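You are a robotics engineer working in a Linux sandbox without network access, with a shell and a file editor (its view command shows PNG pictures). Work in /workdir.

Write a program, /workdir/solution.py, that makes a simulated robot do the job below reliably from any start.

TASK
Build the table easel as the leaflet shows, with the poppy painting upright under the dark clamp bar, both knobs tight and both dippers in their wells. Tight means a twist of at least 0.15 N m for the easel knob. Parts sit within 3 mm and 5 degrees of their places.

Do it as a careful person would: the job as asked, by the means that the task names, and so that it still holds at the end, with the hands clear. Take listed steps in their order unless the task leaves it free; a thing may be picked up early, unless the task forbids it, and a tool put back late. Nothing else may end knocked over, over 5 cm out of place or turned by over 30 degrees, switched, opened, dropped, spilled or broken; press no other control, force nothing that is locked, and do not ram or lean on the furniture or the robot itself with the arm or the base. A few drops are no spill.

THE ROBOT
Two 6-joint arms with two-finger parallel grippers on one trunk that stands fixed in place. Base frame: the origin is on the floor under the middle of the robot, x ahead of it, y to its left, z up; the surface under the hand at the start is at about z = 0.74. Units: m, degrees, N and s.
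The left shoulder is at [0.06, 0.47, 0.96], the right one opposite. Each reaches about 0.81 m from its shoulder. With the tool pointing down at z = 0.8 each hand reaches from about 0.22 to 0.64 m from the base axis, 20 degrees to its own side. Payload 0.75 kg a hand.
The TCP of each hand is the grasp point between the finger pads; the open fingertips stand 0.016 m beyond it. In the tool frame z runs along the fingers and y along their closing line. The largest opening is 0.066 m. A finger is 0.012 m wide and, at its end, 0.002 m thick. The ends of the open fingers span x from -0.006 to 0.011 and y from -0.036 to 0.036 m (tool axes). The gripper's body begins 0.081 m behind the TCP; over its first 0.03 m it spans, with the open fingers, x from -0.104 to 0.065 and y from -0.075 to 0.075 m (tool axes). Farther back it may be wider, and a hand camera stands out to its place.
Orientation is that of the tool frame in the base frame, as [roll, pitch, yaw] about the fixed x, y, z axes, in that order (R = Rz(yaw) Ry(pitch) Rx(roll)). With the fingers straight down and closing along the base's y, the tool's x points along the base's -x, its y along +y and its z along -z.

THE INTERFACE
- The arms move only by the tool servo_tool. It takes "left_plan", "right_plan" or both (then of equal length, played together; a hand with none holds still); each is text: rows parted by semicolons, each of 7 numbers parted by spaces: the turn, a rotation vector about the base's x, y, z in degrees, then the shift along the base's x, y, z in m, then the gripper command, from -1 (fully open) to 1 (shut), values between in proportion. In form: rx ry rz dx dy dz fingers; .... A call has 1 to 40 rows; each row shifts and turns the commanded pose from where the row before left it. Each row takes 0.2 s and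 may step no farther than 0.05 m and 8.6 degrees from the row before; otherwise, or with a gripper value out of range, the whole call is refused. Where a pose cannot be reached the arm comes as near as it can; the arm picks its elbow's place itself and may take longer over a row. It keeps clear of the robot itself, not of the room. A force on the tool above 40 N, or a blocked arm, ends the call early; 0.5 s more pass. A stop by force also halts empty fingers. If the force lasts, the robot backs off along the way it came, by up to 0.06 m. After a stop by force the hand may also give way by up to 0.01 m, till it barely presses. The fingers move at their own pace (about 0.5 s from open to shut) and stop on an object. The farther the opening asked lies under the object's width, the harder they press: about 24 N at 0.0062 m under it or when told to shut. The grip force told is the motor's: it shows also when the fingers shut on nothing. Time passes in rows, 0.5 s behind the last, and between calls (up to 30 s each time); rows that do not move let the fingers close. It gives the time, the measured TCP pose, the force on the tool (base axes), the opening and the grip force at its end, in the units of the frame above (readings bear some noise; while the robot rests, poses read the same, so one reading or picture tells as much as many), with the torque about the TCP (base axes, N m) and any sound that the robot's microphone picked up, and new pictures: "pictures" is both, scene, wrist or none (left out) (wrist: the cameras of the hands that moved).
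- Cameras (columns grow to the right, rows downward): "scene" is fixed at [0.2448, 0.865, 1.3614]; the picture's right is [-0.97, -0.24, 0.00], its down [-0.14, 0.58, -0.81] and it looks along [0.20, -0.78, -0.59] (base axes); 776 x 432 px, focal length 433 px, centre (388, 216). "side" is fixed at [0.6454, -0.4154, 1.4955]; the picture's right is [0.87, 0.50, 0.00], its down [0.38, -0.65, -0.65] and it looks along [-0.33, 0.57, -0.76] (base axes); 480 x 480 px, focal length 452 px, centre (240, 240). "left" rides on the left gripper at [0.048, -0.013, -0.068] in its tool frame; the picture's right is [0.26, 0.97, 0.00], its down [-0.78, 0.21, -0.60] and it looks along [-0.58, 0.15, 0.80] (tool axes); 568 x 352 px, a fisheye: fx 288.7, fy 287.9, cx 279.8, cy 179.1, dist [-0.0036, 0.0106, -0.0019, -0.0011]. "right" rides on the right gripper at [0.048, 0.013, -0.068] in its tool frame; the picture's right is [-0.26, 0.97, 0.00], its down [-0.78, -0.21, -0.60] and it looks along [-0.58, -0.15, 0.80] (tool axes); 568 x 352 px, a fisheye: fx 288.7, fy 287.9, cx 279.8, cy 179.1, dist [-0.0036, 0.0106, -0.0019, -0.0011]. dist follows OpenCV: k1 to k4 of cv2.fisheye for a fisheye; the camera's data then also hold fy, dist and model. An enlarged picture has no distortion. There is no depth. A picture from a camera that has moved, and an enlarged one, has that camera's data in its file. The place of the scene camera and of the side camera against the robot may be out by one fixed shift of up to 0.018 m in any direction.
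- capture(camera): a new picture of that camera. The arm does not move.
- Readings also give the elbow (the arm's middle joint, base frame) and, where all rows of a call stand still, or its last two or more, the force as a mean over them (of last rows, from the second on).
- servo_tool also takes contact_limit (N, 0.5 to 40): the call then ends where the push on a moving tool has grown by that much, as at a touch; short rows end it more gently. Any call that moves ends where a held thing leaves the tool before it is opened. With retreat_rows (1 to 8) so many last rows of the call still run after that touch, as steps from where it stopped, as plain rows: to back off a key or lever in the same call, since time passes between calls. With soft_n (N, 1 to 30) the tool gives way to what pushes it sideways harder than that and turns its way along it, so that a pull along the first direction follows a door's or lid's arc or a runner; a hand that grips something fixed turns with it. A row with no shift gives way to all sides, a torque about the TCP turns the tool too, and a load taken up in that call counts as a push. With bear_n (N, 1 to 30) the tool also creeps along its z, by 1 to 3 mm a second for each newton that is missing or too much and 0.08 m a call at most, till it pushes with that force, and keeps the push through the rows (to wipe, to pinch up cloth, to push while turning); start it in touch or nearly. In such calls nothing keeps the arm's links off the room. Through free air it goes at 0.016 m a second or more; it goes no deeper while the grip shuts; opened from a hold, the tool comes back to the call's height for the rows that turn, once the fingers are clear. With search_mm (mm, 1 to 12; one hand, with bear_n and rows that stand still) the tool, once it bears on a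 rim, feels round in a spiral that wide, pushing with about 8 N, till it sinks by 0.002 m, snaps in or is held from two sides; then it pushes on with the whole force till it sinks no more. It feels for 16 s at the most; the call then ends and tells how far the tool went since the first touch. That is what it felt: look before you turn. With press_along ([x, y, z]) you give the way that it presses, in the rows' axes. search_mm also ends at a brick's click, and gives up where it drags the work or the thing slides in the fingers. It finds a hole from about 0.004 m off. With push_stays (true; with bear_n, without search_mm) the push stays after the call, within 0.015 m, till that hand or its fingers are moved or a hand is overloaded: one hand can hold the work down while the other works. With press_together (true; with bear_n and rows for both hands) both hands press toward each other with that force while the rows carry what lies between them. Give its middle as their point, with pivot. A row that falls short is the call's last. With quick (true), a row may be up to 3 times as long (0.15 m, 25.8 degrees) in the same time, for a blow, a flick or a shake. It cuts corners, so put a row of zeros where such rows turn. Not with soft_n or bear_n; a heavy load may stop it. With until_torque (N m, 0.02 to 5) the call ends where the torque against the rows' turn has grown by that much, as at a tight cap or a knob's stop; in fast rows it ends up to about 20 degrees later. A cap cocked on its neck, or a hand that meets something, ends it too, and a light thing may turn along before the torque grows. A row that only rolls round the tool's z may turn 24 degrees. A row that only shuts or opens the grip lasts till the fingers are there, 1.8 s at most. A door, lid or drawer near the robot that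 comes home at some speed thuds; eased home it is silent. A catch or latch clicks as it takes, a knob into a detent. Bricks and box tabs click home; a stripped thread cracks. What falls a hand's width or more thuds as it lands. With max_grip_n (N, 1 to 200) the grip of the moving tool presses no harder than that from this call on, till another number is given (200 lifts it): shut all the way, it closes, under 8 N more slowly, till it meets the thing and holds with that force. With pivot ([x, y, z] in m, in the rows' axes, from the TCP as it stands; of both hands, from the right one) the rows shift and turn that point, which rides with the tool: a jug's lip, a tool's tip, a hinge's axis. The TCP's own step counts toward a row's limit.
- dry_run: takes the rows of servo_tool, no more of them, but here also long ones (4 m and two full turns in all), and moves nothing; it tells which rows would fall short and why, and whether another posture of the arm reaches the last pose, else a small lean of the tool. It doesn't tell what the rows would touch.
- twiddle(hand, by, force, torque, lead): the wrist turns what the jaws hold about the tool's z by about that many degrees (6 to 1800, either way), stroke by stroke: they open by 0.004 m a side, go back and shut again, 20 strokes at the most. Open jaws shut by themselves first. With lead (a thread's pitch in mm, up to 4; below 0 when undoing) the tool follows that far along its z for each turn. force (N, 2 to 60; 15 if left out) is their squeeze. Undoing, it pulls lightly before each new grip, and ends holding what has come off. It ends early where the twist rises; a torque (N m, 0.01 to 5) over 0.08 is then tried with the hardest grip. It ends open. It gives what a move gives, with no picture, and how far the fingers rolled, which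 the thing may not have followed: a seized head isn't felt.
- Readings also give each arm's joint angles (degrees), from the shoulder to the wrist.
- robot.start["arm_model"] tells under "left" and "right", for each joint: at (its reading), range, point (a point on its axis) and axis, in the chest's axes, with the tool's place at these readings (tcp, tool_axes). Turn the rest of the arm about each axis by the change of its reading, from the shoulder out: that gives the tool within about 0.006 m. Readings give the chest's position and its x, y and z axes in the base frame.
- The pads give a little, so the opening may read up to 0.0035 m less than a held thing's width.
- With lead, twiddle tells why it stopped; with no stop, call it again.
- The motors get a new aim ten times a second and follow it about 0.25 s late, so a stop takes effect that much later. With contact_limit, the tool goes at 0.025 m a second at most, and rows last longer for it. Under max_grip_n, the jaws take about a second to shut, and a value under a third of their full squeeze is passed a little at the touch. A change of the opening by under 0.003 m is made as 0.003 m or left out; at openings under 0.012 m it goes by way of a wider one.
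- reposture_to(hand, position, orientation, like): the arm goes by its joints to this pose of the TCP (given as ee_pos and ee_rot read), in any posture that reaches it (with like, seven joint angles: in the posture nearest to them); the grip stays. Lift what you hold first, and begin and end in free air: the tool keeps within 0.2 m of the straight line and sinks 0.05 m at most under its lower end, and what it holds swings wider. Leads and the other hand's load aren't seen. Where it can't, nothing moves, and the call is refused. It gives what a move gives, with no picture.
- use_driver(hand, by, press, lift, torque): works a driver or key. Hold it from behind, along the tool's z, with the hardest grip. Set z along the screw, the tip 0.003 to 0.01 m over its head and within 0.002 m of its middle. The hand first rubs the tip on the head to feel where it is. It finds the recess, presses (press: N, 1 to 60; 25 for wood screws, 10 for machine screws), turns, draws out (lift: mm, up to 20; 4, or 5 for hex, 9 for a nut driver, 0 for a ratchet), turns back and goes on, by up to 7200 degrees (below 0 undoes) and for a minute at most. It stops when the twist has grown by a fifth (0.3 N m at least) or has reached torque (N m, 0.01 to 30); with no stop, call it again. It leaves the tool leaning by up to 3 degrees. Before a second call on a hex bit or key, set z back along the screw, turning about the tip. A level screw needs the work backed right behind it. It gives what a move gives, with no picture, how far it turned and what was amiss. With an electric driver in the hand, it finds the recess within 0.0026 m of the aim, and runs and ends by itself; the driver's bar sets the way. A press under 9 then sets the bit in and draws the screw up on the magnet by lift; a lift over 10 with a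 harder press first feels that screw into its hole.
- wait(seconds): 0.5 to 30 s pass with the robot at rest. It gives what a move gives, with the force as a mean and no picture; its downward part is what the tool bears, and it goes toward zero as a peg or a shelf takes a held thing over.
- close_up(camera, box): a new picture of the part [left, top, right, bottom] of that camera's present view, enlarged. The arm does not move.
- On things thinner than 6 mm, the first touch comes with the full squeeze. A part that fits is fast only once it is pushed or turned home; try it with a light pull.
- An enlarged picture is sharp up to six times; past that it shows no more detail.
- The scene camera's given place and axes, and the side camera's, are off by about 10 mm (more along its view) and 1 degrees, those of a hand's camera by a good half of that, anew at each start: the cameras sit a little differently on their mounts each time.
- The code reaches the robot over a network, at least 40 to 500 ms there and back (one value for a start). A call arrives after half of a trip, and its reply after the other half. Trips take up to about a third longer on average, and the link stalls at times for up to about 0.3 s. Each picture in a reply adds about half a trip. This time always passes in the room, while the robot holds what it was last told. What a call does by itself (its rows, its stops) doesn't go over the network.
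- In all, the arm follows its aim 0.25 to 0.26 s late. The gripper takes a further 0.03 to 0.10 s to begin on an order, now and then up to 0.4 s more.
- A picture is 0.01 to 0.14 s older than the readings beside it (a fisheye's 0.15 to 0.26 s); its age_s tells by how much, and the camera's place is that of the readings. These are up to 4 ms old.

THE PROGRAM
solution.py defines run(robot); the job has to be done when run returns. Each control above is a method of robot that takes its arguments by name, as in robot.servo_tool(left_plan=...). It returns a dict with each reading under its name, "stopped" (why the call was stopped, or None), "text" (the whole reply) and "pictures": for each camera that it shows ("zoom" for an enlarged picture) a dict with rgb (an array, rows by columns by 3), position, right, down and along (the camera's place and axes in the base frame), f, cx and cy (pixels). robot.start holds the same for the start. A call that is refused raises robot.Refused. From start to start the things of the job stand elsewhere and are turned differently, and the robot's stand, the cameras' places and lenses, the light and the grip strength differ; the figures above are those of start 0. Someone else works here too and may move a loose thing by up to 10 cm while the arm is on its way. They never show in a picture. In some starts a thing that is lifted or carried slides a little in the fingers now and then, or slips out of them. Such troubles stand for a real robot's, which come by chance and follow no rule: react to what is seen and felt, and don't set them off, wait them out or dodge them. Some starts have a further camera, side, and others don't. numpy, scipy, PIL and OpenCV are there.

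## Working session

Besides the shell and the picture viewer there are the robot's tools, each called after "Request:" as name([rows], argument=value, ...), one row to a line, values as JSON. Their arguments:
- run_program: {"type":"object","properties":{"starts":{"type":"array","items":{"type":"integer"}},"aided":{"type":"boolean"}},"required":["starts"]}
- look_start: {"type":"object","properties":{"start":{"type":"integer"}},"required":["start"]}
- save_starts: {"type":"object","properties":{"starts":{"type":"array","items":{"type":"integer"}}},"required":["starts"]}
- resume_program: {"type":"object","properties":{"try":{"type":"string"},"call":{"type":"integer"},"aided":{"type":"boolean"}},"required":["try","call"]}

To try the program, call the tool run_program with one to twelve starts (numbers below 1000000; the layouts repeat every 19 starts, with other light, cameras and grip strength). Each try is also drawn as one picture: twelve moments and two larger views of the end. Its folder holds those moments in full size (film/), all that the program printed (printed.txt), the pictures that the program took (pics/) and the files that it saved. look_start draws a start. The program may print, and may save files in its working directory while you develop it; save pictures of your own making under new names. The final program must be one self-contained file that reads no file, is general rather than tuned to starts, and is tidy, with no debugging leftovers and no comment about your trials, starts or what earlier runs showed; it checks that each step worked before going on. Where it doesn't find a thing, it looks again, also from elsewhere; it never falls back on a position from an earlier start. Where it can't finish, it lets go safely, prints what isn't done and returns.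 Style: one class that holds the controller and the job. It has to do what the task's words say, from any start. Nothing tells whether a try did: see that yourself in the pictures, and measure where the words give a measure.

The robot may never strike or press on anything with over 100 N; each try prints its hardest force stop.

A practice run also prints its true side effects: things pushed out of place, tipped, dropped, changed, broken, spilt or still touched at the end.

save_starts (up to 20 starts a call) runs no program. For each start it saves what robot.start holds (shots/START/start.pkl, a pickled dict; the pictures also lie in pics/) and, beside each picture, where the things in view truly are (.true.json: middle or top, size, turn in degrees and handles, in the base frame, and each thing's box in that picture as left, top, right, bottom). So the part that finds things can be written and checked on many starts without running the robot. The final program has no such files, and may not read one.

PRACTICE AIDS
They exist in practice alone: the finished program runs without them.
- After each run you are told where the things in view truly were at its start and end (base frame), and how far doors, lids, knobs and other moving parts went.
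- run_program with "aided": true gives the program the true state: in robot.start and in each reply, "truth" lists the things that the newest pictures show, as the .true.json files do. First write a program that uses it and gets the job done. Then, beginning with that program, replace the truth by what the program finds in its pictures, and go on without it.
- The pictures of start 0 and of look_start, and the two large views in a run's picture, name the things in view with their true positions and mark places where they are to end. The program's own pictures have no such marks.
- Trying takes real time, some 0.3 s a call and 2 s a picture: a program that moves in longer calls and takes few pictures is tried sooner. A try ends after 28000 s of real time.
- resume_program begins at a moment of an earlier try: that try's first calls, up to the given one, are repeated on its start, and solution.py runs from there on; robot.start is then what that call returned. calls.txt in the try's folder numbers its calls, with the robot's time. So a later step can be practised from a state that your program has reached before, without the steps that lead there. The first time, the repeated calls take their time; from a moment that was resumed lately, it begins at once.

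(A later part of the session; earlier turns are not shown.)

Request:
run_program(starts=[0,1,2,3,5,7,8,9,11,15])

```text
start 0: the program ran to its end; ended at 1842 s after 953 calls; force stops 0; side effects: none; picture: runs/027_start0/film.png
truly, at the start (base frame, m): easel base middle [0.443, 0.13, 0.773], turned -85.0 degrees; easel post middle [0.405, 0.495, 0.773], turned -90.0 degrees; water dipper middle [0.284, -0.076, 0.769], turned -92.0 degrees; easel post middle [0.405, 0.445, 0.773], turned -90.0 degrees; water dipper middle [0.281, -0.166, 0.769], turned -92.0 degrees; easel ledge middle [0.356, -0.123, 0.776], turned -92.0 degrees; poppy painting middle [0.533, -0.128, 0.824], turned -92.0 degrees; easel clamp bar middle [0.475, -0.118, 0.764], turned -82.0 degrees; easel head rail middle [0.405, 0.385, 0.772], turned 0.0 degrees; easel knob middle [0.456, 0.314, 0.758], turned -57.0 degrees; easel knob middle [0.517, 0.289, 0.758], turned 86.0 degrees; easel parts board middle [0.405, 0.405, 0.752], turned -90.0 degrees; easel parts board middle [0.398, -0.125, 0.759], turned -92.0 degrees; easel leaflet middle [0.714, 0.2, 0.873], turned -96.0 degrees
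truly, at the end (base frame, m): easel base middle [0.342, 0.149, 0.773], turned -71.0 degrees; easel post middle [0.395, 0.088, 0.896], turned -161.0 degrees; water dipper middle [0.261, 0.159, 0.769], turned 103.0 degrees; easel post middle [0.347, 0.23, 0.896], turned -71.0 degrees; water dipper middle [0.284, 0.092, 0.769], turned 159.0 degrees; easel ledge middle [0.35, 0.152, 0.815], turned -71.0 degrees; poppy painting middle [0.359, 0.155, 0.893], turned -71.0 degrees; easel clamp bar middle [0.38, 0.162, 0.971], turned -71.0 degrees; easel head rail middle [0.392, 0.167, 1.011], turned -71.0 degrees; easel knob middle [0.418, 0.096, 1.026], turned 27.0 degrees; easel knob middle [0.37, 0.237, 1.026], turned -5.0 degrees; easel parts board middle [0.403, 0.405, 0.752], turned -90.0 degrees
 inspect True [0.4  0.42 1.94 0.57 0.26 0.26]
[893]   load True [ 0.1  0.2  0.1 -0.6 -0.1 -1.2] blur 1.3 41.2
[894]       slid 9 [-0.1  0.2 -0.1 -0.6  0.1 -0.7] [0.6, -1.4, 3.5]
[895]       slid -1 [-0.1  0.1  0.2 -0.4  0.4  0.8] [1.1, -0.7, 4.1]
[897]   load True [ 0.1 -0.1  0.1 -0.6 -0.1 -1.3] blur 1.7 41.2
[898]       slid -3 [-0.2  0.   0.3  0.2  0.4  2.8] [-4.5, 7.3, 8.1]
[899]       slid -6 [ 0.  -0.1  0.3  0.8  0.8  4.6] [-0.7, 0.3, 14.0]
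[899]   lowered [ 0.  -0.1  0.3  0.8  0.8 -1.4] [-0.7, 0.3, 14.0]
[907]   inspect True [0.55 0.45 0.5  0.39 0.39 0.6 ]
[907]   seated True [ 0.  -0.7  0.  -0.2  0.4 -1.1]
== s14 call 907 t=1755 cpu=187
[907] STEP 15 fitting the dipper
[907] pick dipper 2 right skew 0 merit 2.78 [-3. -5. 36.] [ 0.17  0.3  -0.94]
[918]   closed [ 0.3   0.12 -0.21 -1.   -0.52  1.27] 41.2
[921]   load True [-0.3  0.5 -0.1 -0.9  0.1 -1.2] blur 2.2 41.2
[924]   load True [-0.2  0.3 -0.1 -1.   0.1 -1.2] blur 2.2 41.2
[926]   load True [-0.2  0.2 -0.1 -1.   0.1 -1.2] blur 2.2 41.2
[929]   inspect True [0.71 0.89 1.94 0.72 0.47 0.55]
[932]   inspect True [0.5  0.43 1.94 0.33 0.31 0.47]
[935]   load True [ 0.5  0.4  0.2 -1.1  0.1 -1.1] blur 1.3 41.2
[939]       slid 9 [-0.1  0.1  0.3  0.5 -0.4  2.5] [-0.3, -1.1, 1.4]
[940]       slid -1 [0.4 0.  0.3 0.1 1.  5.3] [1.1, 1.0, 2.1]
[942]   load True [ 0.4  0.6  0.2 -1.1  0.1 -1. ] blur 1.7 41.2
[943]       slid -2 [ 0.3  0.3 -0.  -0.1  1.   6.2] [-2.0, -3.0, 2.1]
[944]       slid -5 [ 0.4  0.6 -0.2 -1.6  1.5  8.2] [-1.1, -1.7, 4.0]
[945]       slid -9 [ 0.6  0.7 -0.2 -2.4  1.9 10.2] [-1.4, -6.3, 8.9]
[945]   lowered [ 0.6  0.7 -0.2 -2.4  1.9  1.4] [-1.4, -6.3, 8.9]
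[952]   inspect True [0.54 0.43 0.5  0.37 0.36 0.83]
[952]   seated True [-0.2  0.1 -0.  -0.   0.2 -1. ]
== s15 call 952 t=1836 cpu=189
ALL DONE

start 1: the program ran to its end; ended at 2300 s after 1131 calls; force stops 0; side effects: none; picture: runs/027_start1/film.png
truly, at the start (base frame, m): easel base middle [0.513, 0.148, 0.773], turned -82.0 degrees; easel post middle [0.49, 0.511, 0.773], turned -82.0 degrees; water dipper middle [0.385, -0.093, 0.769], turned -84.0 degrees; easel post middle [0.497, 0.462, 0.773], turned -82.0 degrees; water dipper middle [0.394, -0.183, 0.769], turned -84.0 degrees; easel ledge middle [0.462, -0.131, 0.776], turned -84.0 degrees; poppy painting middle [0.638, -0.114, 0.824], turned -84.0 degrees; easel clamp bar middle [0.54, -0.123, 0.771], turned -84.0 degrees; easel head rail middle [0.505, 0.402, 0.772], turned 8.0 degrees; easel knob middle [0.545, 0.343, 0.758], turned -166.0 degrees; easel knob middle [0.623, 0.35, 0.758], turned -82.0 degrees; easel parts board middle [0.504, -0.127, 0.759], turned -84.0 degrees; easel parts board middle [0.503, 0.422, 0.752], turned -82.0 degrees
truly, at the end (base frame, m): easel base middle [0.433, 0.145, 0.773], turned 30.0 degrees; easel post middle [0.353, 0.134, 0.896], turned -60.0 degrees; water dipper middle [0.501, 0.099, 0.769], turned -31.0 degrees; easel post middle [0.483, 0.209, 0.896], turned -60.0 degrees; water dipper middle [0.44, 0.064, 0.769], turned -112.0 degrees; easel ledge middle [0.429, 0.152, 0.815], turned 30.0 degrees; poppy painting middle [0.425, 0.161, 0.893], turned 30.0 degrees; easel clamp bar middle [0.413, 0.18, 0.971], turned 30.0 degrees; easel head rail middle [0.406, 0.191, 1.01], turned 30.0 degrees; easel knob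 middle [0.471, 0.23, 1.026], turned 162.0 degrees; easel knob middle [0.341, 0.155, 1.026], turned 152.0 degrees
0.5 ]
[1067]   inspect True [0.38 0.38 2.18 0.38 0.34 0.47]
[1070]   inspect True [0.36 0.35 2.18 0.32 0.28 0.45]
[1073]   load True [ 0.2 -2.  -0.1 -1.3 -0.2  2.2] blur 1.1 41.3
[1074]       slid 9 [-0.   0.3 -0.3  0.   1.1  0.7] [-6.6, -7.3, 1.5]
[1075]       slid -1 [ 1.  -0.5 -0.3  3.1  2.4 10.9] [-0.8, -2.1, 11.1]
[1077]   load True [ 0.3  0.4 -0.2 -1.2 -0.2  1.4] blur 1.3 41.3
[1078]       slid 4 [ 0.4 -0.2 -0.3  2.6  1.4  6. ] [5.9, 6.8, 0.9]
[1079]       slid 1 [ 0.8 -0.4 -0.7  3.2  1.8  8.8] [-5.7, -7.5, 11.3]
[1080]       slid -2 [ 1.1 -0.8 -0.6  4.4  2.5 12.1] [-3.1, -5.1, 11.8]
[1081]       slid 30 [ 0.2  0.6 -0.4 -1.  -0.  -7. ] [6.4, 6.8, -3.9]
[1081]   lowered [ 0.2  0.6 -0.4 -1.  -0.  23. ] [6.4, 6.8, -3.9]
Setback: the dipper 2 caught on its way down
[1096] search []
[1096] searched; lost set()
[1098]   load True [ 0.2  4.9 -0.1 -1.9 -0.3  0.6] blur 1.1 41.0
[1100]   load True [ 0.2  4.8 -0.1 -2.1 -0.6  1. ] blur 1.1 41.0
[1103]   inspect False [0.42 0.42 2.43 0.55 0.5  0.48]
[1107]   inspect False [0.42 0.42 2.43 0.55 0.5  0.48]
[1110]   inspect True [0.34 0.34 2.43 0.28 0.26 0.44]
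[1113]   inspect True [0.32 0.33 2.43 0.25 0.22 0.34]
[1116]   load True [ 0.3  5.  -0.2 -2.  -0.5  0.9] blur 1.1 41.0
[1118]       slid 9 [ 0.1  0.2 -0.  -0.5 -0.4 -1.6] [-5.6, -5.3, 3.2]
[1119]       slid -1 [ 0.2 -0.   0.  -0.1  0.2  0.7] [-5.9, -6.2, 4.9]
[1121]   load True [ 0.3  5.1 -0.2 -1.6 -0.5  0.4] blur 1.3 41.0
[1122]       slid -3 [ 0.1 -0.1 -0.   0.2  0.1  2.8] [-4.7, -5.3, 5.5]
[1123]       slid -6 [ 0.3 -0.2  0.1  0.7  0.5  5.7] [-6.9, -9.7, 9.3]
[1123]   lowered [ 0.3 -0.2  0.1  0.7  0.5 -0.3] [-6.9, -9.7, 9.3]
[1130]   inspect True [0.58 0.46 0.5  0.35 0.4  1.61]
[1130]   seated True [-0.1  0.1  0.   0.1  0.1 -0. ]
== s15 call 1130 t=2295 cpu=191
ALL DONE

start 2: the program ran to its end; ended at 2426 s after 1061 calls; force stops 1, the hardest at 40 N; side effects: none; picture: runs/027_start2/film.png
truly, at the start (base frame, m): easel base middle [0.548, 0.116, 0.773], turned -94.0 degrees; easel post middle [0.549, 0.481, 0.773], turned -85.0 degrees; water dipper middle [0.426, -0.039, 0.769], turned 160.0 degrees; easel post middle [0.553, 0.432, 0.773], turned -85.0 degrees; water dipper middle [0.437, -0.159, 0.769], turned 147.0 degrees; easel ledge middle [0.511, -0.135, 0.776], turned -89.0 degrees; poppy painting middle [0.688, -0.131, 0.824], turned -89.0 degrees; easel clamp bar middle [0.623, -0.168, 0.768], turned 81.0 degrees; easel head rail middle [0.558, 0.372, 0.772], turned 5.0 degrees; easel knob middle [0.558, 0.322, 0.758], turned 116.0 degrees; easel knob middle [0.674, 0.314, 0.758], turned -85.0 degrees; easel parts board middle [0.553, -0.134, 0.759], turned -89.0 degrees; easel parts board middle [0.557, 0.392, 0.752], turned -85.0 degrees
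truly, at the end (base frame, m): easel base middle [0.454, 0.143, 0.773], turned 0.0 degrees; easel post middle [0.529, 0.173, 0.896], turned 180.0 degrees; water dipper middle [0.419, 0.068, 0.769], turned -165.0 degrees; easel post middle [0.379, 0.173, 0.896], turned 180.0 degrees; water dipper middle [0.489, 0.069, 0.769], turned -136.0 degrees; easel ledge middle [0.454, 0.151, 0.815], turned 0.0 degrees; poppy painting middle [0.455, 0.161, 0.893], turned 0.0 degrees; easel clamp bar middle [0.454, 0.183, 0.971], turned 0.0 degrees; easel head rail middle [0.453, 0.195, 1.011], turned 0.0 degrees; easel knob middle [0.379, 0.198, 1.026], turned -82.0 degrees; easel knob middle [0.529, 0.197, 1.026], turned 134.0 degrees

[961] pick dipper 1 right skew 0 merit 2.61 [ 5. -3. 35.] [-0.43  0.25 -0.87]
[972]   closed [-0.16 -0.2  -0.13 -0.84  0.63 -0.99] 40.5
[975]   load True [-0.   0.8 -0.  -0.2 -0.1 -3.8] blur 2.7 40.5
[978]   load True [ 0.1  0.2  0.  -0.  -0.  -3.7] blur 3.0 40.5
[980]   load True [ 0.1 -0.3  0.  -0.  -0.  -3.7] blur 3.2 40.5
[983]   inspect False [3.2  3.18 1.94 1.97 1.96 0.59]
[986]   inspect False [3.2  3.18 1.93 1.96 1.95 0.59]
[989]   inspect True [0.87 0.6  1.93 0.39 0.53 0.56]
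[992]   inspect True [0.49 0.41 1.93 0.28 0.29 0.53]
[995]   load True [-1.6 -0.3 -1.   0.  -0.1 -3.9] blur 1.3 40.5
[996]       slid 9 [ 0.  -0.  -0.2  0.3 -1.8  2.9] [-0.9, -2.8, 1.9]
[997]       slid -1 [ 0.4 -0.2  0.1  1.1  0.7  4.3] [-4.4, -8.0, 2.0]
[999]   load True [-1.6 -0.  -1.  -0.  -0.1 -3.8] blur 1.8 40.5
[1000]       slid -3 [ 0.4 -0.3 -0.   1.   0.8  5.5] [-1.7, -2.7, 2.0]
[1001]       slid -6 [ 0.4 -0.4 -0.   0.6  1.1  6.9] [-4.0, -7.3, 5.3]
[1001]   lowered [ 0.4 -0.4 -0.   0.6  1.1  0.9] [-4.0, -7.3, 5.3]
[1008]   inspect True [0.56 0.43 0.5  0.31 0.38 1.32]
[1011]   inspect True [1.43 1.3  2.06 0.93 1.07 1.89]
[1014]   inspect True [1.34 1.24 2.06 0.88 1.01 1.53]
[1017]   inspect True [1.   1.16 2.87 0.8  2.21 1.48]
[1020]   inspect True [1.25 1.39 3.5  1.79 0.81 1.8 ]
[1020]   seated False [-0.4  0.4  0.1  0.5  0.5 -3.8]
[1020] refit dipper 1
[1035]   closed [ 0.01 -0.28 -0.06 -0.83 -0.26  1.47] 40.8
[1036]       slid -3 [ 0.2 -0.1 -0.2 -0.3  0.8  2.1] [-0.7, -0.3, 9.1]
[1037]       slid -6 [ 0.1 -0.2 -0.4  0.7  0.   5. ] [-8.1, 10.0, 8.0]
Setback: the dipper 1 did not sit right
[1057] search []
[1057] searched; lost set()
[1060]   inspect True [0.38 0.33 0.5  0.24 0.28 0.25]
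[1060]   seated True [ 0.2  0.2 -0.   0.4 -0.2 -1.1]
== s15 call 1060 t=2420 cpu=230
ALL DONE

start 3: the program ran to its end; ended at 2110 s after 1135 calls; force stops 0; side effects: none; picture: runs/027_start3/film.png
truly, at the start (base frame, m): easel base middle [0.57, 0.044, 0.773], turned 93.0 degrees; easel post middle [0.518, 0.404, 0.773], turned -93.0 degrees; water dipper middle [0.38, -0.173, 0.769], turned -87.0 degrees; easel post middle [0.515, 0.354, 0.773], turned -93.0 degrees; water dipper middle [0.377, -0.065, 0.76], turned 44.0 degrees; easel ledge middle [0.455, -0.215, 0.776], turned -87.0 degrees; poppy painting middle [0.632, -0.207, 0.824], turned -87.0 degrees; easel clamp bar middle [0.533, -0.211, 0.771], turned -87.0 degrees; easel head rail middle [0.511, 0.294, 0.772], turned -3.0 degrees; easel knob middle [0.471, 0.178, 0.754], turned 22.0 degrees; easel knob middle [0.617, 0.22, 0.758], turned -93.0 degrees; easel parts board middle [0.497, -0.213, 0.759], turned -87.0 degrees
truly, at the end (base frame, m): easel base middle [0.433, 0.051, 0.773], turned 27.0 degrees; easel post middle [0.353, 0.045, 0.896], turned -64.0 degrees; water dipper middle [0.435, -0.03, 0.769], turned 154.0 degrees; easel post middle [0.486, 0.112, 0.896], turned -63.0 degrees; water dipper middle [0.498, 0.001, 0.769], turned -65.0 degrees; easel ledge middle [0.43, 0.059, 0.815], turned 26.0 degrees; poppy painting middle [0.425, 0.067, 0.893], turned 26.0 degrees; easel clamp bar middle [0.415, 0.087, 0.971], turned 27.0 degrees; easel head rail middle [0.41, 0.098, 1.011], turned 27.0 degrees; easel knob middle [0.475, 0.133, 1.026], turned 48.0 degrees; easel knob middle [0.342, 0.067, 1.026], turned -120.0 degrees
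rue [0.36 0.34 1.94 0.38 0.35 0.4 ]
[1058]   inspect False [0.36 0.34 1.94 0.38 0.35 0.4 ]
[1058]   inspect False [0.36 0.34 1.94 0.38 0.35 0.4 ]
[1058]   inspect False [0.36 0.34 1.94 0.38 0.35 0.4 ]
[1058]   inspect False [0.36 0.34 1.94 0.38 0.35 0.4 ]
[1058]   inspect False [0.36 0.34 1.94 0.38 0.35 0.4 ]
[1064]   load True [ 0.8 -1.9 -0.1  1.7  0.1 -4.7] blur 1.0 40.7
[1072]       slid 9 [ 0.2 -0.5  0.1  2.2  0.9  4.5] [-0.3, 1.4, 5.6]
[1073]       slid -1 [ 0.  -0.5 -0.1  1.3  0.8 10.5] [-4.4, -3.8, 15.5]
[1075]   load True [ 0.5 -1.6 -0.1  2.3  0.1 -5.6] blur 1.1 40.7
[1076]       slid 4 [-0.1 -0.3  0.1  0.3  0.8  6. ] [-13.4, -16.1, 8.1]
[1077]       slid 1 [-0.  -0.3  0.2  0.6  0.9  8.9] [-10.2, -11.1, 10.8]
[1078]       slid -2 [ 0.1 -0.3 -0.2 -0.3  0.   8.8] [-4.5, -4.2, 13.5]
[1078]   lowered [ 0.1 -0.3 -0.2 -0.3  0.   6.7] [-4.5, -4.2, 13.5]
[1085]   inspect False [0.7  0.5  0.5  0.4  0.5  3.81]
[1088]   inspect True [1.07 1.26 2.06 0.96 0.8  1.63]
[1091]   inspect True [1.06 1.24 2.06 0.84 0.72 1.07]
[1094]   inspect True [1.01 1.   2.87 0.76 2.07 1.45]
[1097]   inspect True [0.9  0.95 2.87 0.64 0.67 0.46]
[1097]   seated False [ 2.1 -9.8  0.  -0.9 -0.9  2. ]
[1097] refit dipper 1
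[1111]   closed [-0.06  0.06 -0.17 -0.19 -0.85 -0.78] 40.5
[1112]       slid -3 [-0.1 -0.5 -0.2  1.2 -1.8  8.6] [-15.8, -19.7, 12.6]
[1113]       slid -3 [-0.1 -0.4 -0.2  1.2 -1.6  9. ] [-15.6, -21.4, 14.0]
[1114]       slid -6 [-0.1 -0.5 -0.1  2.1 -1.3 12. ] [-17.2, -22.5, 16.0]
[1116]       glide refused right [ 0.    0.    0.   -2.16  8.28 49.26]
Setback: the dipper 1 did not sit right
[1131] search []
[1131] searched; lost set()
[1134]   inspect True [0.34 0.3  0.5  0.23 0.29 0.26]
[1134]   seated True [-0.1  0.2 -0.   0.2  0.8 -0.2]
== s15 call 1134 t=2105 cpu=247
ALL DONE

start 5: the program ran to its end; ended at 2107 s after 1141 calls; force stops 0; side effects: none; picture: runs/027_start5/film.png
truly, at the start (base frame, m): easel base middle [0.57, 0.032, 0.773], turned -92.0 degrees; easel post middle [0.505, 0.395, 0.773], turned -90.0 degrees; water dipper middle [0.382, -0.166, 0.769], turned 64.0 degrees; easel post middle [0.505, 0.345, 0.773], turned -90.0 degrees; water dipper middle [0.396, -0.263, 0.769], turned -86.0 degrees; easel ledge middle [0.466, -0.213, 0.776], turned -86.0 degrees; poppy painting middle [0.643, -0.202, 0.824], turned -86.0 degrees; easel clamp bar middle [0.587, -0.195, 0.765], turned -98.0 degrees; easel head rail middle [0.505, 0.285, 0.772], turned 0.0 degrees; easel knob middle [0.387, 0.157, 0.749], turned -68.0 degrees; easel knob middle [0.615, 0.217, 0.758], turned -90.0 degrees; easel parts board middle [0.508, -0.21, 0.759], turned -86.0 degrees; easel parts board middle [0.505, 0.305, 0.752], turned -90.0 degrees
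truly, at the end (base frame, m): easel base middle [0.449, 0.044, 0.773], turned 0.0 degrees; easel post middle [0.523, 0.075, 0.896], turned -90.0 degrees; water dipper middle [0.414, -0.029, 0.769], turned -133.0 degrees; easel post middle [0.374, 0.074, 0.896], turned 180.0 degrees; water dipper middle [0.484, -0.029, 0.769], turned -163.0 degrees; easel ledge middle [0.449, 0.053, 0.815], turned 0.0 degrees; poppy painting middle [0.45, 0.062, 0.893], turned 0.0 degrees; easel clamp bar middle [0.449, 0.084, 0.971], turned 0.0 degrees; easel head rail middle [0.448, 0.097, 1.011], turned 0.0 degrees; easel knob middle [0.523, 0.099, 1.026], turned 36.0 degrees; easel knob middle [0.374, 0.099, 1.026], turned -89.0 degrees
.36 1.95 0.43 0.27 0.29]
[1074]   load True [ 1.4 -1.4 -0.5 -0.1  0.4 -3. ] blur 1.0 40.5
[1077]       slid 9 [-0.1  0.4  0.2 -1.2 -1.3 -3.8] [2.8, 2.4, 3.5]
[1078]       slid -1 [-0.2  0.2  0.2 -0.4 -0.6  0.7] [-7.0, -7.3, 6.6]
[1080]   load True [ 1.4 -0.7 -0.5  0.2  0.5 -3.3] blur 1.1 40.5
[1081]       slid -3 [-0.3  0.2  0.2 -0.3 -0.5  2.8] [3.5, 3.6, 4.2]
[1082]       slid -6 [-0.1  0.   0.1  0.2 -0.2  5.9] [-3.0, -4.1, 14.4]
[1082]   lowered [-0.1  0.   0.1  0.2 -0.2 -0.1] [-3.0, -4.1, 14.4]
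[1089]   inspect True [0.52 0.42 0.5  0.38 0.36 0.6 ]
[1089]   seated True [-0.3  0.5  0.   0.2  0.1 -1.4]
== s14 call 1089 t=1997 cpu=195
[1089] STEP 15 fitting the dipper
[1089] pick dipper 1 right skew 0 merit 2.88 [ 1.  2. 37.] [ 0.09  0.15 -0.98]
[1101]   closed [ 0.11 -0.07  0.36 -0.1   0.47 -0.74] 40.7
[1104]   load True [ 1.1  1.6 -0.2  0.3  0.4  0.6] blur 1.0 40.7
[1108]   load True [ 0.7  0.1 -0.1  0.7  0.3 -3. ] blur 1.0 40.7
[1110]   load True [ 0.5  0.1 -0.1  0.8  0.2 -3. ] blur 1.0 40.7
[1113]   inspect True [0.37 0.33 1.95 0.41 0.39 0.43]
[1117]   inspect False [0.37 0.33 1.95 0.4  0.38 0.43]
[1121]   inspect True [0.32 0.32 1.95 0.33 0.26 0.39]
[1124]   load True [ 0.4 -0.4 -0.   1.1  0.2 -2.9] blur 1.0 40.7
[1128]       slid 9 [-0.2 -0.  -0.2 -1.3 -0.5 -1.2] [0.7, -0.5, 2.0]
[1129]       slid -1 [-0.1 -0.1 -0.1 -0.2  0.9  1.5] [-3.1, -3.8, 4.6]
[1131]   load True [ 0.3  0.5 -0.   1.   0.2 -3.1] blur 1.2 40.7
[1132]       slid -3 [-0.   0.3 -0.2 -0.7  0.9  3.7] [4.4, 6.0, 3.0]
[1133]       slid -6 [ 0.1 -0.  -0.2 -0.4  0.9  6.6] [-6.0, -7.2, 10.8]
[1133]   lowered [ 0.1 -0.  -0.2 -0.4  0.9  0.6] [-6.0, -7.2, 10.8]
[1140]   inspect True [0.46 0.39 0.5  0.37 0.33 0.55]
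[1140]   seated True [-0.5 -0.2  0.   0.   0.5  0.2]
== s15 call 1140 t=2101 cpu=198
ALL DONE

start 7: the program ran to its end; ended at 1910 s after 920 calls; force stops 0; side effects: easel knob1 on the floor; picture: runs/027_start7/film.png
truly, at the start (base frame, m): easel base middle [0.482, 0.009, 0.773], turned 99.0 degrees; easel post middle [0.455, 0.345, 0.773], turned -90.0 degrees; water dipper middle [0.341, -0.151, 0.769], turned 15.0 degrees; easel post middle [0.455, 0.295, 0.773], turned -90.0 degrees; water dipper middle [0.326, -0.337, 0.769], turned 88.0 degrees; easel ledge middle [0.413, -0.255, 0.776], turned -90.0 degrees; poppy painting middle [0.59, -0.255, 0.824], turned -90.0 degrees; easel clamp bar middle [0.491, -0.255, 0.771], turned -90.0 degrees; easel head rail middle [0.455, 0.235, 0.772], turned 0.0 degrees; easel knob middle [0.335, 0.124, 0.754], turned 93.0 degrees; easel knob middle [0.565, 0.167, 0.758], turned -90.0 degrees; easel parts board middle [0.455, -0.255, 0.759], turned -90.0 degrees; easel parts board middle [0.455, 0.255, 0.752], turned -90.0 degrees
truly, at the end (base frame, m): easel base middle [0.395, -0.004, 0.773], turned 74.0 degrees; easel post middle [0.345, -0.068, 0.896], turned 164.0 degrees; water dipper middle [0.354, -0.171, 0.769], turned 21.0 degrees; easel post middle [0.387, 0.076, 0.896], turned 164.0 degrees; water dipper middle [0.36, -0.356, 0.769], turned 94.0 degrees; easel ledge middle [0.387, -0.002, 0.815], turned 74.0 degrees; poppy painting middle [0.378, 0.001, 0.893], turned 73.0 degrees; easel clamp bar middle [0.356, 0.006, 0.971], turned 74.0 degrees; easel head rail middle [0.345, 0.01, 1.011], turned -107.0 degrees; easel knob middle [0.321, -0.062, 1.026],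 turned 70.0 degrees; easel knob middle [0.156, 0.299, 0.009], turned 166.0 degrees
-71 6
[638]    found knob 1 0.51  [189. 155. 754.] up [0. 1. 0.] yaw 178 6
[680] searched; lost set()
[680] pick knob 2 left skew 0 merit 1.25 [ 1. -0. 20.] [-0.56  0.32 -0.77]
[689]   closed [ 0.31 -0.17  0.26 -0.32 -0.74  0.31] 26.6
[692]   load True [-0.3 -1.1  0.3 -0.2  0.2  0.4] blur 1.0 26.6
[695]   load True [-0.6 -1.8  0.6 -0.3  0.1  1. ] blur 1.0 26.6
[697]   load True [-0.7 -2.   0.7 -0.4  0.1  1.2] blur 1.0 26.6
[700]   inspect True [0.6  0.59 1.94 0.56 0.57 0.43]
[703]   inspect True [0.48 0.5  1.94 0.43 0.54 0.41]
[706]   load True [-0.7 -1.9  0.7 -0.2  0.1  1. ] blur 1.0 26.6
[707]       slid 5 [-0.   0.   0.   0.4 -0.6  1.1] [2.9, -12.4, 3.5]
[709]   load True [-0.8 -3.1  0.7 -0.   0.   0.8] blur 1.0 26.6
[710]       slid 3 [-0.4  0.3  0.4  1.2 -0.8  3.3] [-2.9, 11.1, -2.7]
[711]       slid 0 [-0.4  0.3  0.4  1.2 -1.1  6.2] [-2.7, 3.7, 5.9]
[711]   lowered [-0.4  0.3  0.4  1.2 -1.1  6.2] [-2.7, 3.7, 5.9]
[716]   strokes right 210 lean 0 -0.31 105
[731]    stroke 315 [-0.06] 0.07 [37.4, 26.6]
[738]    stroke 525 [-0.06] 0.04 [37.4, 26.9]
[810]    stroke 2186.0 [0.01, -0.0, 0.01, 0.03, 0.03, -0.0, -0.01, -0.03, -0.04, -0.0, 0.04, 0.02, 0.01, -0.01, -0.02, 0.02, 0.01, -0.02, 0.03, 0.06, 0.08, 0.24, 0.34] 0.05 [37.4, 26.6]
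[817]   inspect True [0.6  0.44 0.5  0.37 0.36 0.64]
[817]   seated True [ 0.1 -0.2 -0.  -0.1 -0.1 -0.4]
== s12 call 817 t=1666 cpu=232
[817] STEP 13 fitting the knob
Setback: no grip can bring the knob to its place
[832] search []
[832] searched; lost set()
Setback: no grip can bring the knob to its place
[846] search []
[846] searched; lost set()
Setback: no grip can bring the knob to its place
[860] search ['knob 1']
[920] searched; lost {'knob 1'}
Setback: the knob was not found
== s13 call 920 t=1910 cpu=266
NOT DONE fitting the knob

start 8: the program ran to its end; ended at 604 s after 323 calls; force stops 0; side effects: easel ledge is still touched; picture: runs/027_start8/film.png
truly, at the start (base frame, m): easel base middle [0.473, 0.043, 0.773], turned -89.0 degrees; easel post middle [0.415, 0.436, 0.773], turned -91.0 degrees; water dipper middle [0.291, -0.11, 0.769], turned 129.0 degrees; easel post middle [0.414, 0.386, 0.773], turned -91.0 degrees; water dipper middle [0.304, -0.203, 0.769], turned 99.0 degrees; easel ledge middle [0.369, -0.214, 0.776], turned -89.0 degrees; poppy painting middle [0.546, -0.212, 0.824], turned -89.0 degrees; easel clamp bar middle [0.447, -0.213, 0.771], turned -89.0 degrees; easel head rail middle [0.413, 0.326, 0.772], turned -1.0 degrees; easel knob middle [0.428, 0.174, 0.749], turned 68.0 degrees; easel knob middle [0.522, 0.256, 0.758], turned -91.0 degrees; easel parts board middle [0.411, -0.214, 0.759], turned -89.0 degrees; easel parts board middle [0.413, 0.346, 0.752], turned -91.0 degrees; easel leaflet middle [0.715, 0.002, 0.873], turned -96.0 degrees
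truly, at the end (base frame, m): easel base middle [0.363, 0.065, 0.773], turned 45.0 degrees; easel post middle [0.394, 0.139, 0.896], turned 135.0 degrees; water dipper middle [0.291, -0.11, 0.769], turned 129.0 degrees; easel post middle [0.289, 0.032, 0.896], turned 135.0 degrees; water dipper middle [0.304, -0.203, 0.769], turned 99.0 degrees; easel ledge middle [0.289, -0.207, 0.996], turned 118.0 degrees; poppy painting middle [0.546, -0.212, 0.824], turned -89.0 degrees; easel clamp bar middle [0.447, -0.213, 0.771], turned -89.0 degrees; easel head rail middle [0.413, 0.326, 0.772], turned -1.0 degrees; easel knob middle [0.336, 0.25, 0.758], turned 47.0 degrees; easel knob middle [0.522, 0.256, 0.758], turned -91.0 degrees; easel parts board middle [0.411, -0.214, 0.759], turned -89.0 degrees
, 3.2, 1.1]
[238]       slid -1 [ 0.1 -0.1  0.1  1.5  0.5  2.5] [-2.3, 1.5, 2.4]
[240]   load True [ 0.4  1.2 -0.  -1.6  0.1  0.8] blur 5.2 14.8
[241]       slid -3 [-0.2 -0.1  0.2  0.6 -0.4  3. ] [-2.4, 3.1, 4.9]
[242]       slid -6 [-0.3  0.2  0.4  0.1 -1.3  5.8] [-6.8, 5.5, 8.5]
[242]   lowered [-0.3  0.2  0.4  0.1 -1.3 -0.2] [-6.8, 5.5, 8.5]
[249]   inspect True [0.31 0.26 0.46 0.46 0.72 1.31]
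[249]   seated True [ 0.   0.   0.  -0.   0.   0.1]
== s7 call 249 t=489 cpu=160
[249] STEP 8 fitting the ledge
[249] pick ledge right skew 0 merit 1.00 [-0. -7. 17.] [-0.34 -0.   -0.94]
[261]   closed [ 0.11  0.23 -0.15 -0.54 -0.35 -1.44] 45.4
[264]   load True [-0.5 -0.3 -0.2  0.2 -0.1 -1.8] blur 2.1 45.4
[264] handover right [110.  -7.  11.] [-0.77  0.   -0.64]
[267]   load True [-0.6 -0.4 -0.3  0.4 -0.1 -1.8] blur 2.0 45.4
[279]   closed [-0.15  0.04  0.12  1.76  0.14 -1.45] 45.1
[284]   load True [-0.   0.2 -0.   1.9  0.1 -0.9] blur 3.2 45.1
[284]       no travel left [  76.   24.   86.  -26.   24. -145.] [21. 23. 74. 49. 97. 61.] [30. 24.]
Setback: the left arm found no clear way
[297] search []
[297] searched; lost set()
[297]       no travel left [  76.   23.   86.  -26.   24. -146.] [21. 23. 74. 49. 97. 62.] [30. 24.]
Setback: the left arm found no clear way
[310] search []
[310] searched; lost set()
[310]       no travel left [  76.   23.   86.  -26.   24. -145.] [21. 23. 74. 49. 97. 62.] [30. 24.]
Setback: the left arm found no clear way
[323] search []
[323] searched; lost set()
[323]       no travel left [  76.   23.   86.  -26.   24. -146.] [21. 23. 74. 49. 97. 62.] [30. 24.]
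Setback: the left arm found no clear way
== s8 call 323 t=604 cpu=190
NOT DONE fitting the ledge
Setback: there is no free place for the ledge
Setback: there is no free place for the ledge

start 9: the program ran to its end; ended at 1066 s after 661 calls; force stops 0; side effects: easel clamp is still touched; picture: runs/027_start9/film.png
truly, at the start (base frame, m): easel base middle [0.504, 0.117, 0.773], turned -91.0 degrees; easel post middle [0.506, 0.458, 0.773], turned -88.0 degrees; water dipper middle [0.398, -0.099, 0.769], turned -97.0 degrees; easel post middle [0.508, 0.409, 0.773], turned -88.0 degrees; water dipper middle [0.412, -0.038, 0.769], turned -20.0 degrees; easel ledge middle [0.465, -0.152, 0.776], turned -97.0 degrees; poppy painting middle [0.641, -0.173, 0.824], turned -97.0 degrees; easel clamp bar middle [0.591, -0.124, 0.76], turned -84.0 degrees; easel head rail middle [0.51, 0.349, 0.772], turned 2.0 degrees; easel knob middle [0.515, 0.27, 0.758], turned -119.0 degrees; easel knob middle [0.623, 0.285, 0.758], turned -88.0 degrees; easel parts board middle [0.509, 0.369, 0.752], turned -88.0 degrees; easel parts board middle [0.507, -0.157, 0.759], turned -97.0 degrees
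truly, at the end (base frame, m): easel base middle [0.442, 0.118, 0.773], turned 0.0 degrees; easel post middle [0.367, 0.148, 0.896], turned -180.0 degrees; water dipper middle [0.398, -0.099, 0.769], turned -97.0 degrees; easel post middle [0.517, 0.148, 0.896], turned -180.0 degrees; water dipper middle [0.412, -0.038, 0.769], turned -20.0 degrees; easel ledge middle [0.443, 0.126, 0.815], turned 0.0 degrees; poppy painting middle [0.444, 0.137, 0.893], turned 0.0 degrees; easel clamp bar middle [0.436, -0.139, 1.029], turned -92.0 degrees; easel head rail middle [0.51, 0.349, 0.772], turned 2.0 degrees; easel knob middle [0.515, 0.27, 0.758], turned -119.0 degrees; easel knob middle [0.623, 0.285, 0.758], turned -88.0 degrees; easel parts board middle [0.507, -0.157, 0.759], turned -97.0 degrees
[ 0.3 -0.1 -0.   0.   1.   0.6] [1.3, 0.4, 5.2]
[571]   load True [ 0.2 -1.5  0.3  0.3  0.1 -1.4] blur 1.8 3.0
[572]       slid -3 [-0.1 -0.3 -0.4  1.1 -0.9  2.7] [-2.0, -0.3, 9.6]
[573]       slid -6 [-0.2 -0.6 -0.4  2.6 -1.3  5.7] [0.7, 0.4, 12.9]
[573]   lowered [-0.2 -0.6 -0.4  2.6 -1.3 -0.3] [0.7, 0.4, 12.9]
[581]   inspect True [0.4  0.29 0.33 0.49 0.44 0.73]
[581]   seated True [-0.3 -0.1  0.   1.4  0.3  0.4]
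== s9 call 581 t=940 cpu=243
[581] STEP 10 fitting the clamp bar
[581] pick clamp bar right skew 20 merit 0.07 [-20.  -4.  25.] [-0.5  -0.   -0.87]
[595]   closed [-20.18   0.09  -0.13  -0.13  -2.7    0.12] 40.8
[598]   load True [-1.9 -0.8 -1.5 -4.9 -1.6  9.6] blur 2.2 40.2
[598] handover right [-50.  -4.  12.] [ 0.87 -0.   -0.5 ]
[601]   load True [-2.6 -0.7 -1.1 -6.5 -1.9 10.7] blur 2.1 40.2
[611]   closed [-0.48 -0.3  -0.27 -1.04  1.02 -0.6 ] 39.2
[616]   load True [-0.5 -0.5  0.5 -0.3 -0.2 -0.6] blur 4.6 39.2
[616]       no travel left [ 45.  41.  49.  54.  55. 119.] [ 61.  -4. 115. -69.  51. -73.] [30. 25.]
Setback: the left arm found no clear way
[630] search []
[630] searched; lost set()
[631]       no travel left [ 45.  42.  49.  54.  55. 119.] [ 61.  -4. 115. -69.  51. -73.] [30. 25.]
Setback: the left arm found no clear way
[645] search []
[645] searched; lost set()
[646]       no travel left [ 45.  42.  49.  54.  55. 119.] [ 61.  -4. 115. -69.  51. -73.] [30. 25.]
Setback: the left arm found no clear way
[660] search []
[660] searched; lost set()
[661]       no travel left [ 45.  42.  49.  54.  55. 119.] [ 61.  -4. 115. -69.  51. -73.] [30. 25.]
Setback: the left arm found no clear way
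== s10 call 661 t=1066 cpu=271
NOT DONE fitting the clamp bar
Setback: there is no free place for the clamp bar
Setback: there is no free place for the clamp bar

start 11: the program ran to its end; ended at 1795 s after 998 calls; force stops 0; side effects: none; picture: runs/027_start11/film.png
truly, at the start (base frame, m): easel base middle [0.45, 0.095, 0.773], turned -92.0 degrees; easel post middle [0.389, 0.451, 0.773], turned -85.0 degrees; water dipper middle [0.289, -0.127, 0.769], turned -85.0 degrees; easel post middle [0.394, 0.401, 0.773], turned -85.0 degrees; water dipper middle [0.297, -0.217, 0.769], turned -85.0 degrees; easel ledge middle [0.366, -0.165, 0.776], turned -85.0 degrees; poppy painting middle [0.542, -0.15, 0.824], turned -85.0 degrees; easel clamp bar middle [0.444, -0.159, 0.771], turned -85.0 degrees; easel head rail middle [0.399, 0.342, 0.772], turned 5.0 degrees; easel knob middle [0.41, 0.272, 0.758], turned 39.0 degrees; easel knob middle [0.519, 0.3, 0.758], turned -159.0 degrees; easel parts board middle [0.408, -0.162, 0.759], turned -85.0 degrees; easel parts board middle [0.397, 0.361, 0.752], turned -85.0 degrees
truly, at the end (base frame, m): easel base middle [0.325, 0.098, 0.773], turned -108.0 degrees; easel post middle [0.331, 0.017, 0.896], turned 162.0 degrees; water dipper middle [0.265, 0.153, 0.769], turned -111.0 degrees; easel post middle [0.377, 0.16, 0.896], turned 162.0 degrees; water dipper middle [0.244, 0.086, 0.769], turned 139.0 degrees; easel ledge middle [0.333, 0.095, 0.815], turned -108.0 degrees; poppy painting middle [0.342, 0.092, 0.893], turned -108.0 degrees; easel clamp bar middle [0.363, 0.086, 0.971], turned -108.0 degrees; easel head rail middle [0.375, 0.083, 1.011], turned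 73.0 degrees; easel knob middle [0.354, 0.01, 1.026], turned 88.0 degrees; easel knob middle [0.4, 0.152, 1.026], turned -38.0 degrees; easel parts board middle [0.397, 0.361, 0.752], turned -85.0 degrees
.39 0.46]
[934]   inspect True [0.31 0.31 1.95 0.33 0.26 0.42]
[937]   load True [-0.4  1.1  0.1  1.1 -0.   2.1] blur 1.0 41.3
[940]       slid 9 [ 0.   0.  -0.1 -0.2 -0.5  0.4] [0.1, -1.4, 2.4]
[941]       slid -1 [-0.2 -0.1 -0.1  0.3 -0.6  1.1] [-1.7, 2.6, 5.4]
[943]   load True [-0.4  1.4  0.2  1.5 -0.1  1.6] blur 1.2 41.3
[944]       slid -3 [ 0.1 -0.1 -0.2  0.8  0.4  3.2] [-1.5, 2.9, 9.1]
[945]       slid -6 [ 0.1 -0.3  0.   1.3  0.7  4.6] [-3.8, 4.1, 13.2]
[945]   lowered [ 0.1 -0.3  0.   1.3  0.7 -1.4] [-3.8, 4.1, 13.2]
[952]   inspect True [0.49 0.4  0.5  0.34 0.34 0.79]
[952]   seated True [-0.   0.5 -0.   0.3  0.  -0.7]
== s14 call 952 t=1698 cpu=193
[952] STEP 15 fitting the dipper
[952] pick dipper 2 right skew 0 merit 2.20 [-3. -1. 37.] [ 0. -0. -1.]
[962]   closed [ 0.37 -0.03 -0.03  1.49 -0.78 -0.47] 41.3
[965]   load True [ 0.1 -0.2 -0.   2.4  0.  -2.5] blur 1.0 41.3
[969]   load True [ 0.5  0.6  0.   2.   0.1 -2.7] blur 0.9 41.3
[971]   load True [ 0.5  0.6  0.   2.1  0.1 -2.7] blur 1.0 41.3
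[974]   inspect True [0.33 0.34 1.94 0.63 0.27 0.32]
[977]   inspect False [0.33 0.34 1.93 0.61 0.26 0.32]
[980]   inspect True [0.29 0.29 1.93 0.54 0.21 0.26]
[983]   load True [ 0.4  0.5  0.   1.9  0.1 -2.5] blur 1.0 41.3
[984]       slid 9 [ 0.1 -0.1 -0.1 -0.5 -0.1 -0.8] [0.0, 2.2, 1.4]
[985]       slid -1 [ 0.1 -0.3 -0.1 -0.  -0.   0.6] [1.2, 3.5, 9.8]
[987]   load True [ 0.3  1.2  0.   2.1  0.1 -2.8] blur 1.1 41.3
[988]       slid -3 [-0.1  0.2  0.2 -1.1  0.3  2.9] [-4.2, -13.8, 6.2]
[989]       slid -6 [ 0.   0.2  0.2 -1.7  0.2  5.8] [-2.6, -7.2, 8.7]
[989]   lowered [ 0.   0.2  0.2 -1.7  0.2 -0.2] [-2.6, -7.2, 8.7]
[997]   inspect True [0.41 0.34 0.5  0.39 0.32 0.31]
[997]   seated True [ 0.   0.  -0.  -0.1 -0.1 -0.2]
== s15 call 997 t=1790 cpu=200
ALL DONE

start 15: the program ran to its end; ended at 1962 s after 1025 calls; force stops 1, the hardest at 40 N; side effects: none; picture: runs/027_start15/film.png
truly, at the start (base frame, m): easel base middle [0.578, 0.0, 0.773], turned -4.0 degrees; easel post middle [0.508, 0.346, 0.773], turned -88.0 degrees; water dipper middle [0.402, -0.171, 0.769], turned 44.0 degrees; easel post middle [0.51, 0.296, 0.773], turned -88.0 degrees; water dipper middle [0.392, -0.328, 0.769], turned -174.0 degrees; easel ledge middle [0.477, -0.279, 0.776], turned -91.0 degrees; poppy painting middle [0.654, -0.282, 0.824], turned -91.0 degrees; easel clamp bar middle [0.555, -0.281, 0.771], turned -91.0 degrees; easel head rail middle [0.512, 0.236, 0.772], turned 2.0 degrees; easel knob middle [0.388, 0.124, 0.755], turned -165.0 degrees; easel knob middle [0.624, 0.172, 0.758], turned -88.0 degrees; easel parts board middle [0.511, 0.256, 0.752], turned -88.0 degrees; easel parts board middle [0.519, -0.28, 0.759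], turned -91.0 degrees
truly, at the end (base frame, m): easel base middle [0.442, 0.01, 0.773], turned 76.0 degrees; easel post middle [0.395, -0.055, 0.896], turned 166.0 degrees; water dipper middle [0.507, -0.042, 0.769], turned 39.0 degrees; easel post middle [0.43, 0.09, 0.896], turned 166.0 degrees; water dipper middle [0.523, 0.026, 0.769], turned -13.0 degrees; easel ledge middle [0.434, 0.012, 0.815], turned 76.0 degrees; poppy painting middle [0.425, 0.015, 0.893], turned 76.0 degrees; easel clamp bar middle [0.403, 0.019, 0.971], turned 76.0 degrees; easel head rail middle [0.391, 0.022, 1.011], turned -104.0 degrees; easel knob middle [0.371, -0.05, 1.027], turned 37.0 degrees; easel knob middle [0.406, 0.095, 1.027], turned 49.0 degrees
1  0.4 -0.1] blur 2.4 40.2
[967]       slid 9 [ 0.1  0.2  0.2 -0.6 -0.1  0.7] [-7.0, -4.5, 3.8]
[968]       slid -1 [-0.2 -0.6 -0.   2.  -1.5  9.5] [-7.5, -4.7, 8.9]
[970]   load True [-0.1  8.7 -0.1 -0.   0.3  0.1] blur 2.7 40.2
[971]       slid 2 [-0.3 -0.5 -0.   2.6 -2.   6.3] [-7.1, -4.1, 5.5]
[972]       slid -0 [-0.  -0.7  0.1  3.6 -0.6  6.4] [3.2, 4.1, 3.9]
[973]       slid -6 [-0.3 -0.6  0.3  3.9  0.1  6. ] [4.3, 5.7, 2.4]
[973]   lowered [-0.3 -0.6  0.3  3.9  0.1 -0.1] [4.3, 5.7, 2.4]
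[980]   inspect True [0.57 0.45 0.5  0.36 0.39 1.04]
[980]   seated True [ 0.2 -0.2  0.  -0.   0.1 -1. ]
== s14 call 980 t=1883 cpu=228
[980] STEP 15 fitting the dipper
[980] pick dipper 1 right skew 0 merit 2.63 [ 3.  5. 35.] [-0.25 -0.43 -0.87]
[991]   closed [ 0.34  0.3   0.31 -0.7  -0.22  0.46] 40.3
[994]   load True [-0.  -0.1  0.  -0.4 -0.  -1.3] blur 3.0 40.3
[997]   load True [ 0.  -0.2  0.1 -0.6 -0.1 -0.7] blur 3.4 40.3
[999]   load True [ 0.1 -0.7  0.1 -0.6 -0.2 -0.8] blur 3.6 40.3
[1002]   inspect True [0.76 0.93 1.94 0.82 0.5  0.41]
[1005]   inspect True [0.39 0.45 1.94 0.36 0.26 0.39]
[1009]   load True [ 0.   2.   0.1 -0.7 -0.2 -0.6] blur 1.3 40.3
[1011]       slid 9 [-0.2 -0.2 -0.1  0.8 -1.5  1.9] [1.6, 1.8, 3.0]
[1012]       slid -1 [-0.1 -0.5 -0.   2.2 -0.7 10. ] [-3.2, -2.7, 9.9]
[1014]   load True [ 0.1  2.   0.1 -0.6 -0.1 -0.7] blur 1.9 40.3
[1015]       slid 3 [-0.2 -0.9 -0.1  3.6 -0.3  5.6] [4.4, 4.0, 10.1]
[1016]       slid -0 [ 0.1 -0.5  0.2  1.5  1.5  2.2] [0.9, 2.9, 2.8]
[1017]       slid -9 [ 0.1 -0.8 -0.1  3.1 -0.2  9.7] [-13.6, -9.7, 9.2]
[1017]   lowered [ 0.1 -0.8 -0.1  3.1 -0.2  0.7] [-13.6, -9.7, 9.2]
[1024]   inspect True [0.5  0.41 0.5  0.35 0.33 0.9 ]
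[1024]   seated True [ 0.   0.2  0.   0.1 -0.   0.9]
== s15 call 1024 t=1956 cpu=229
ALL DONE
```

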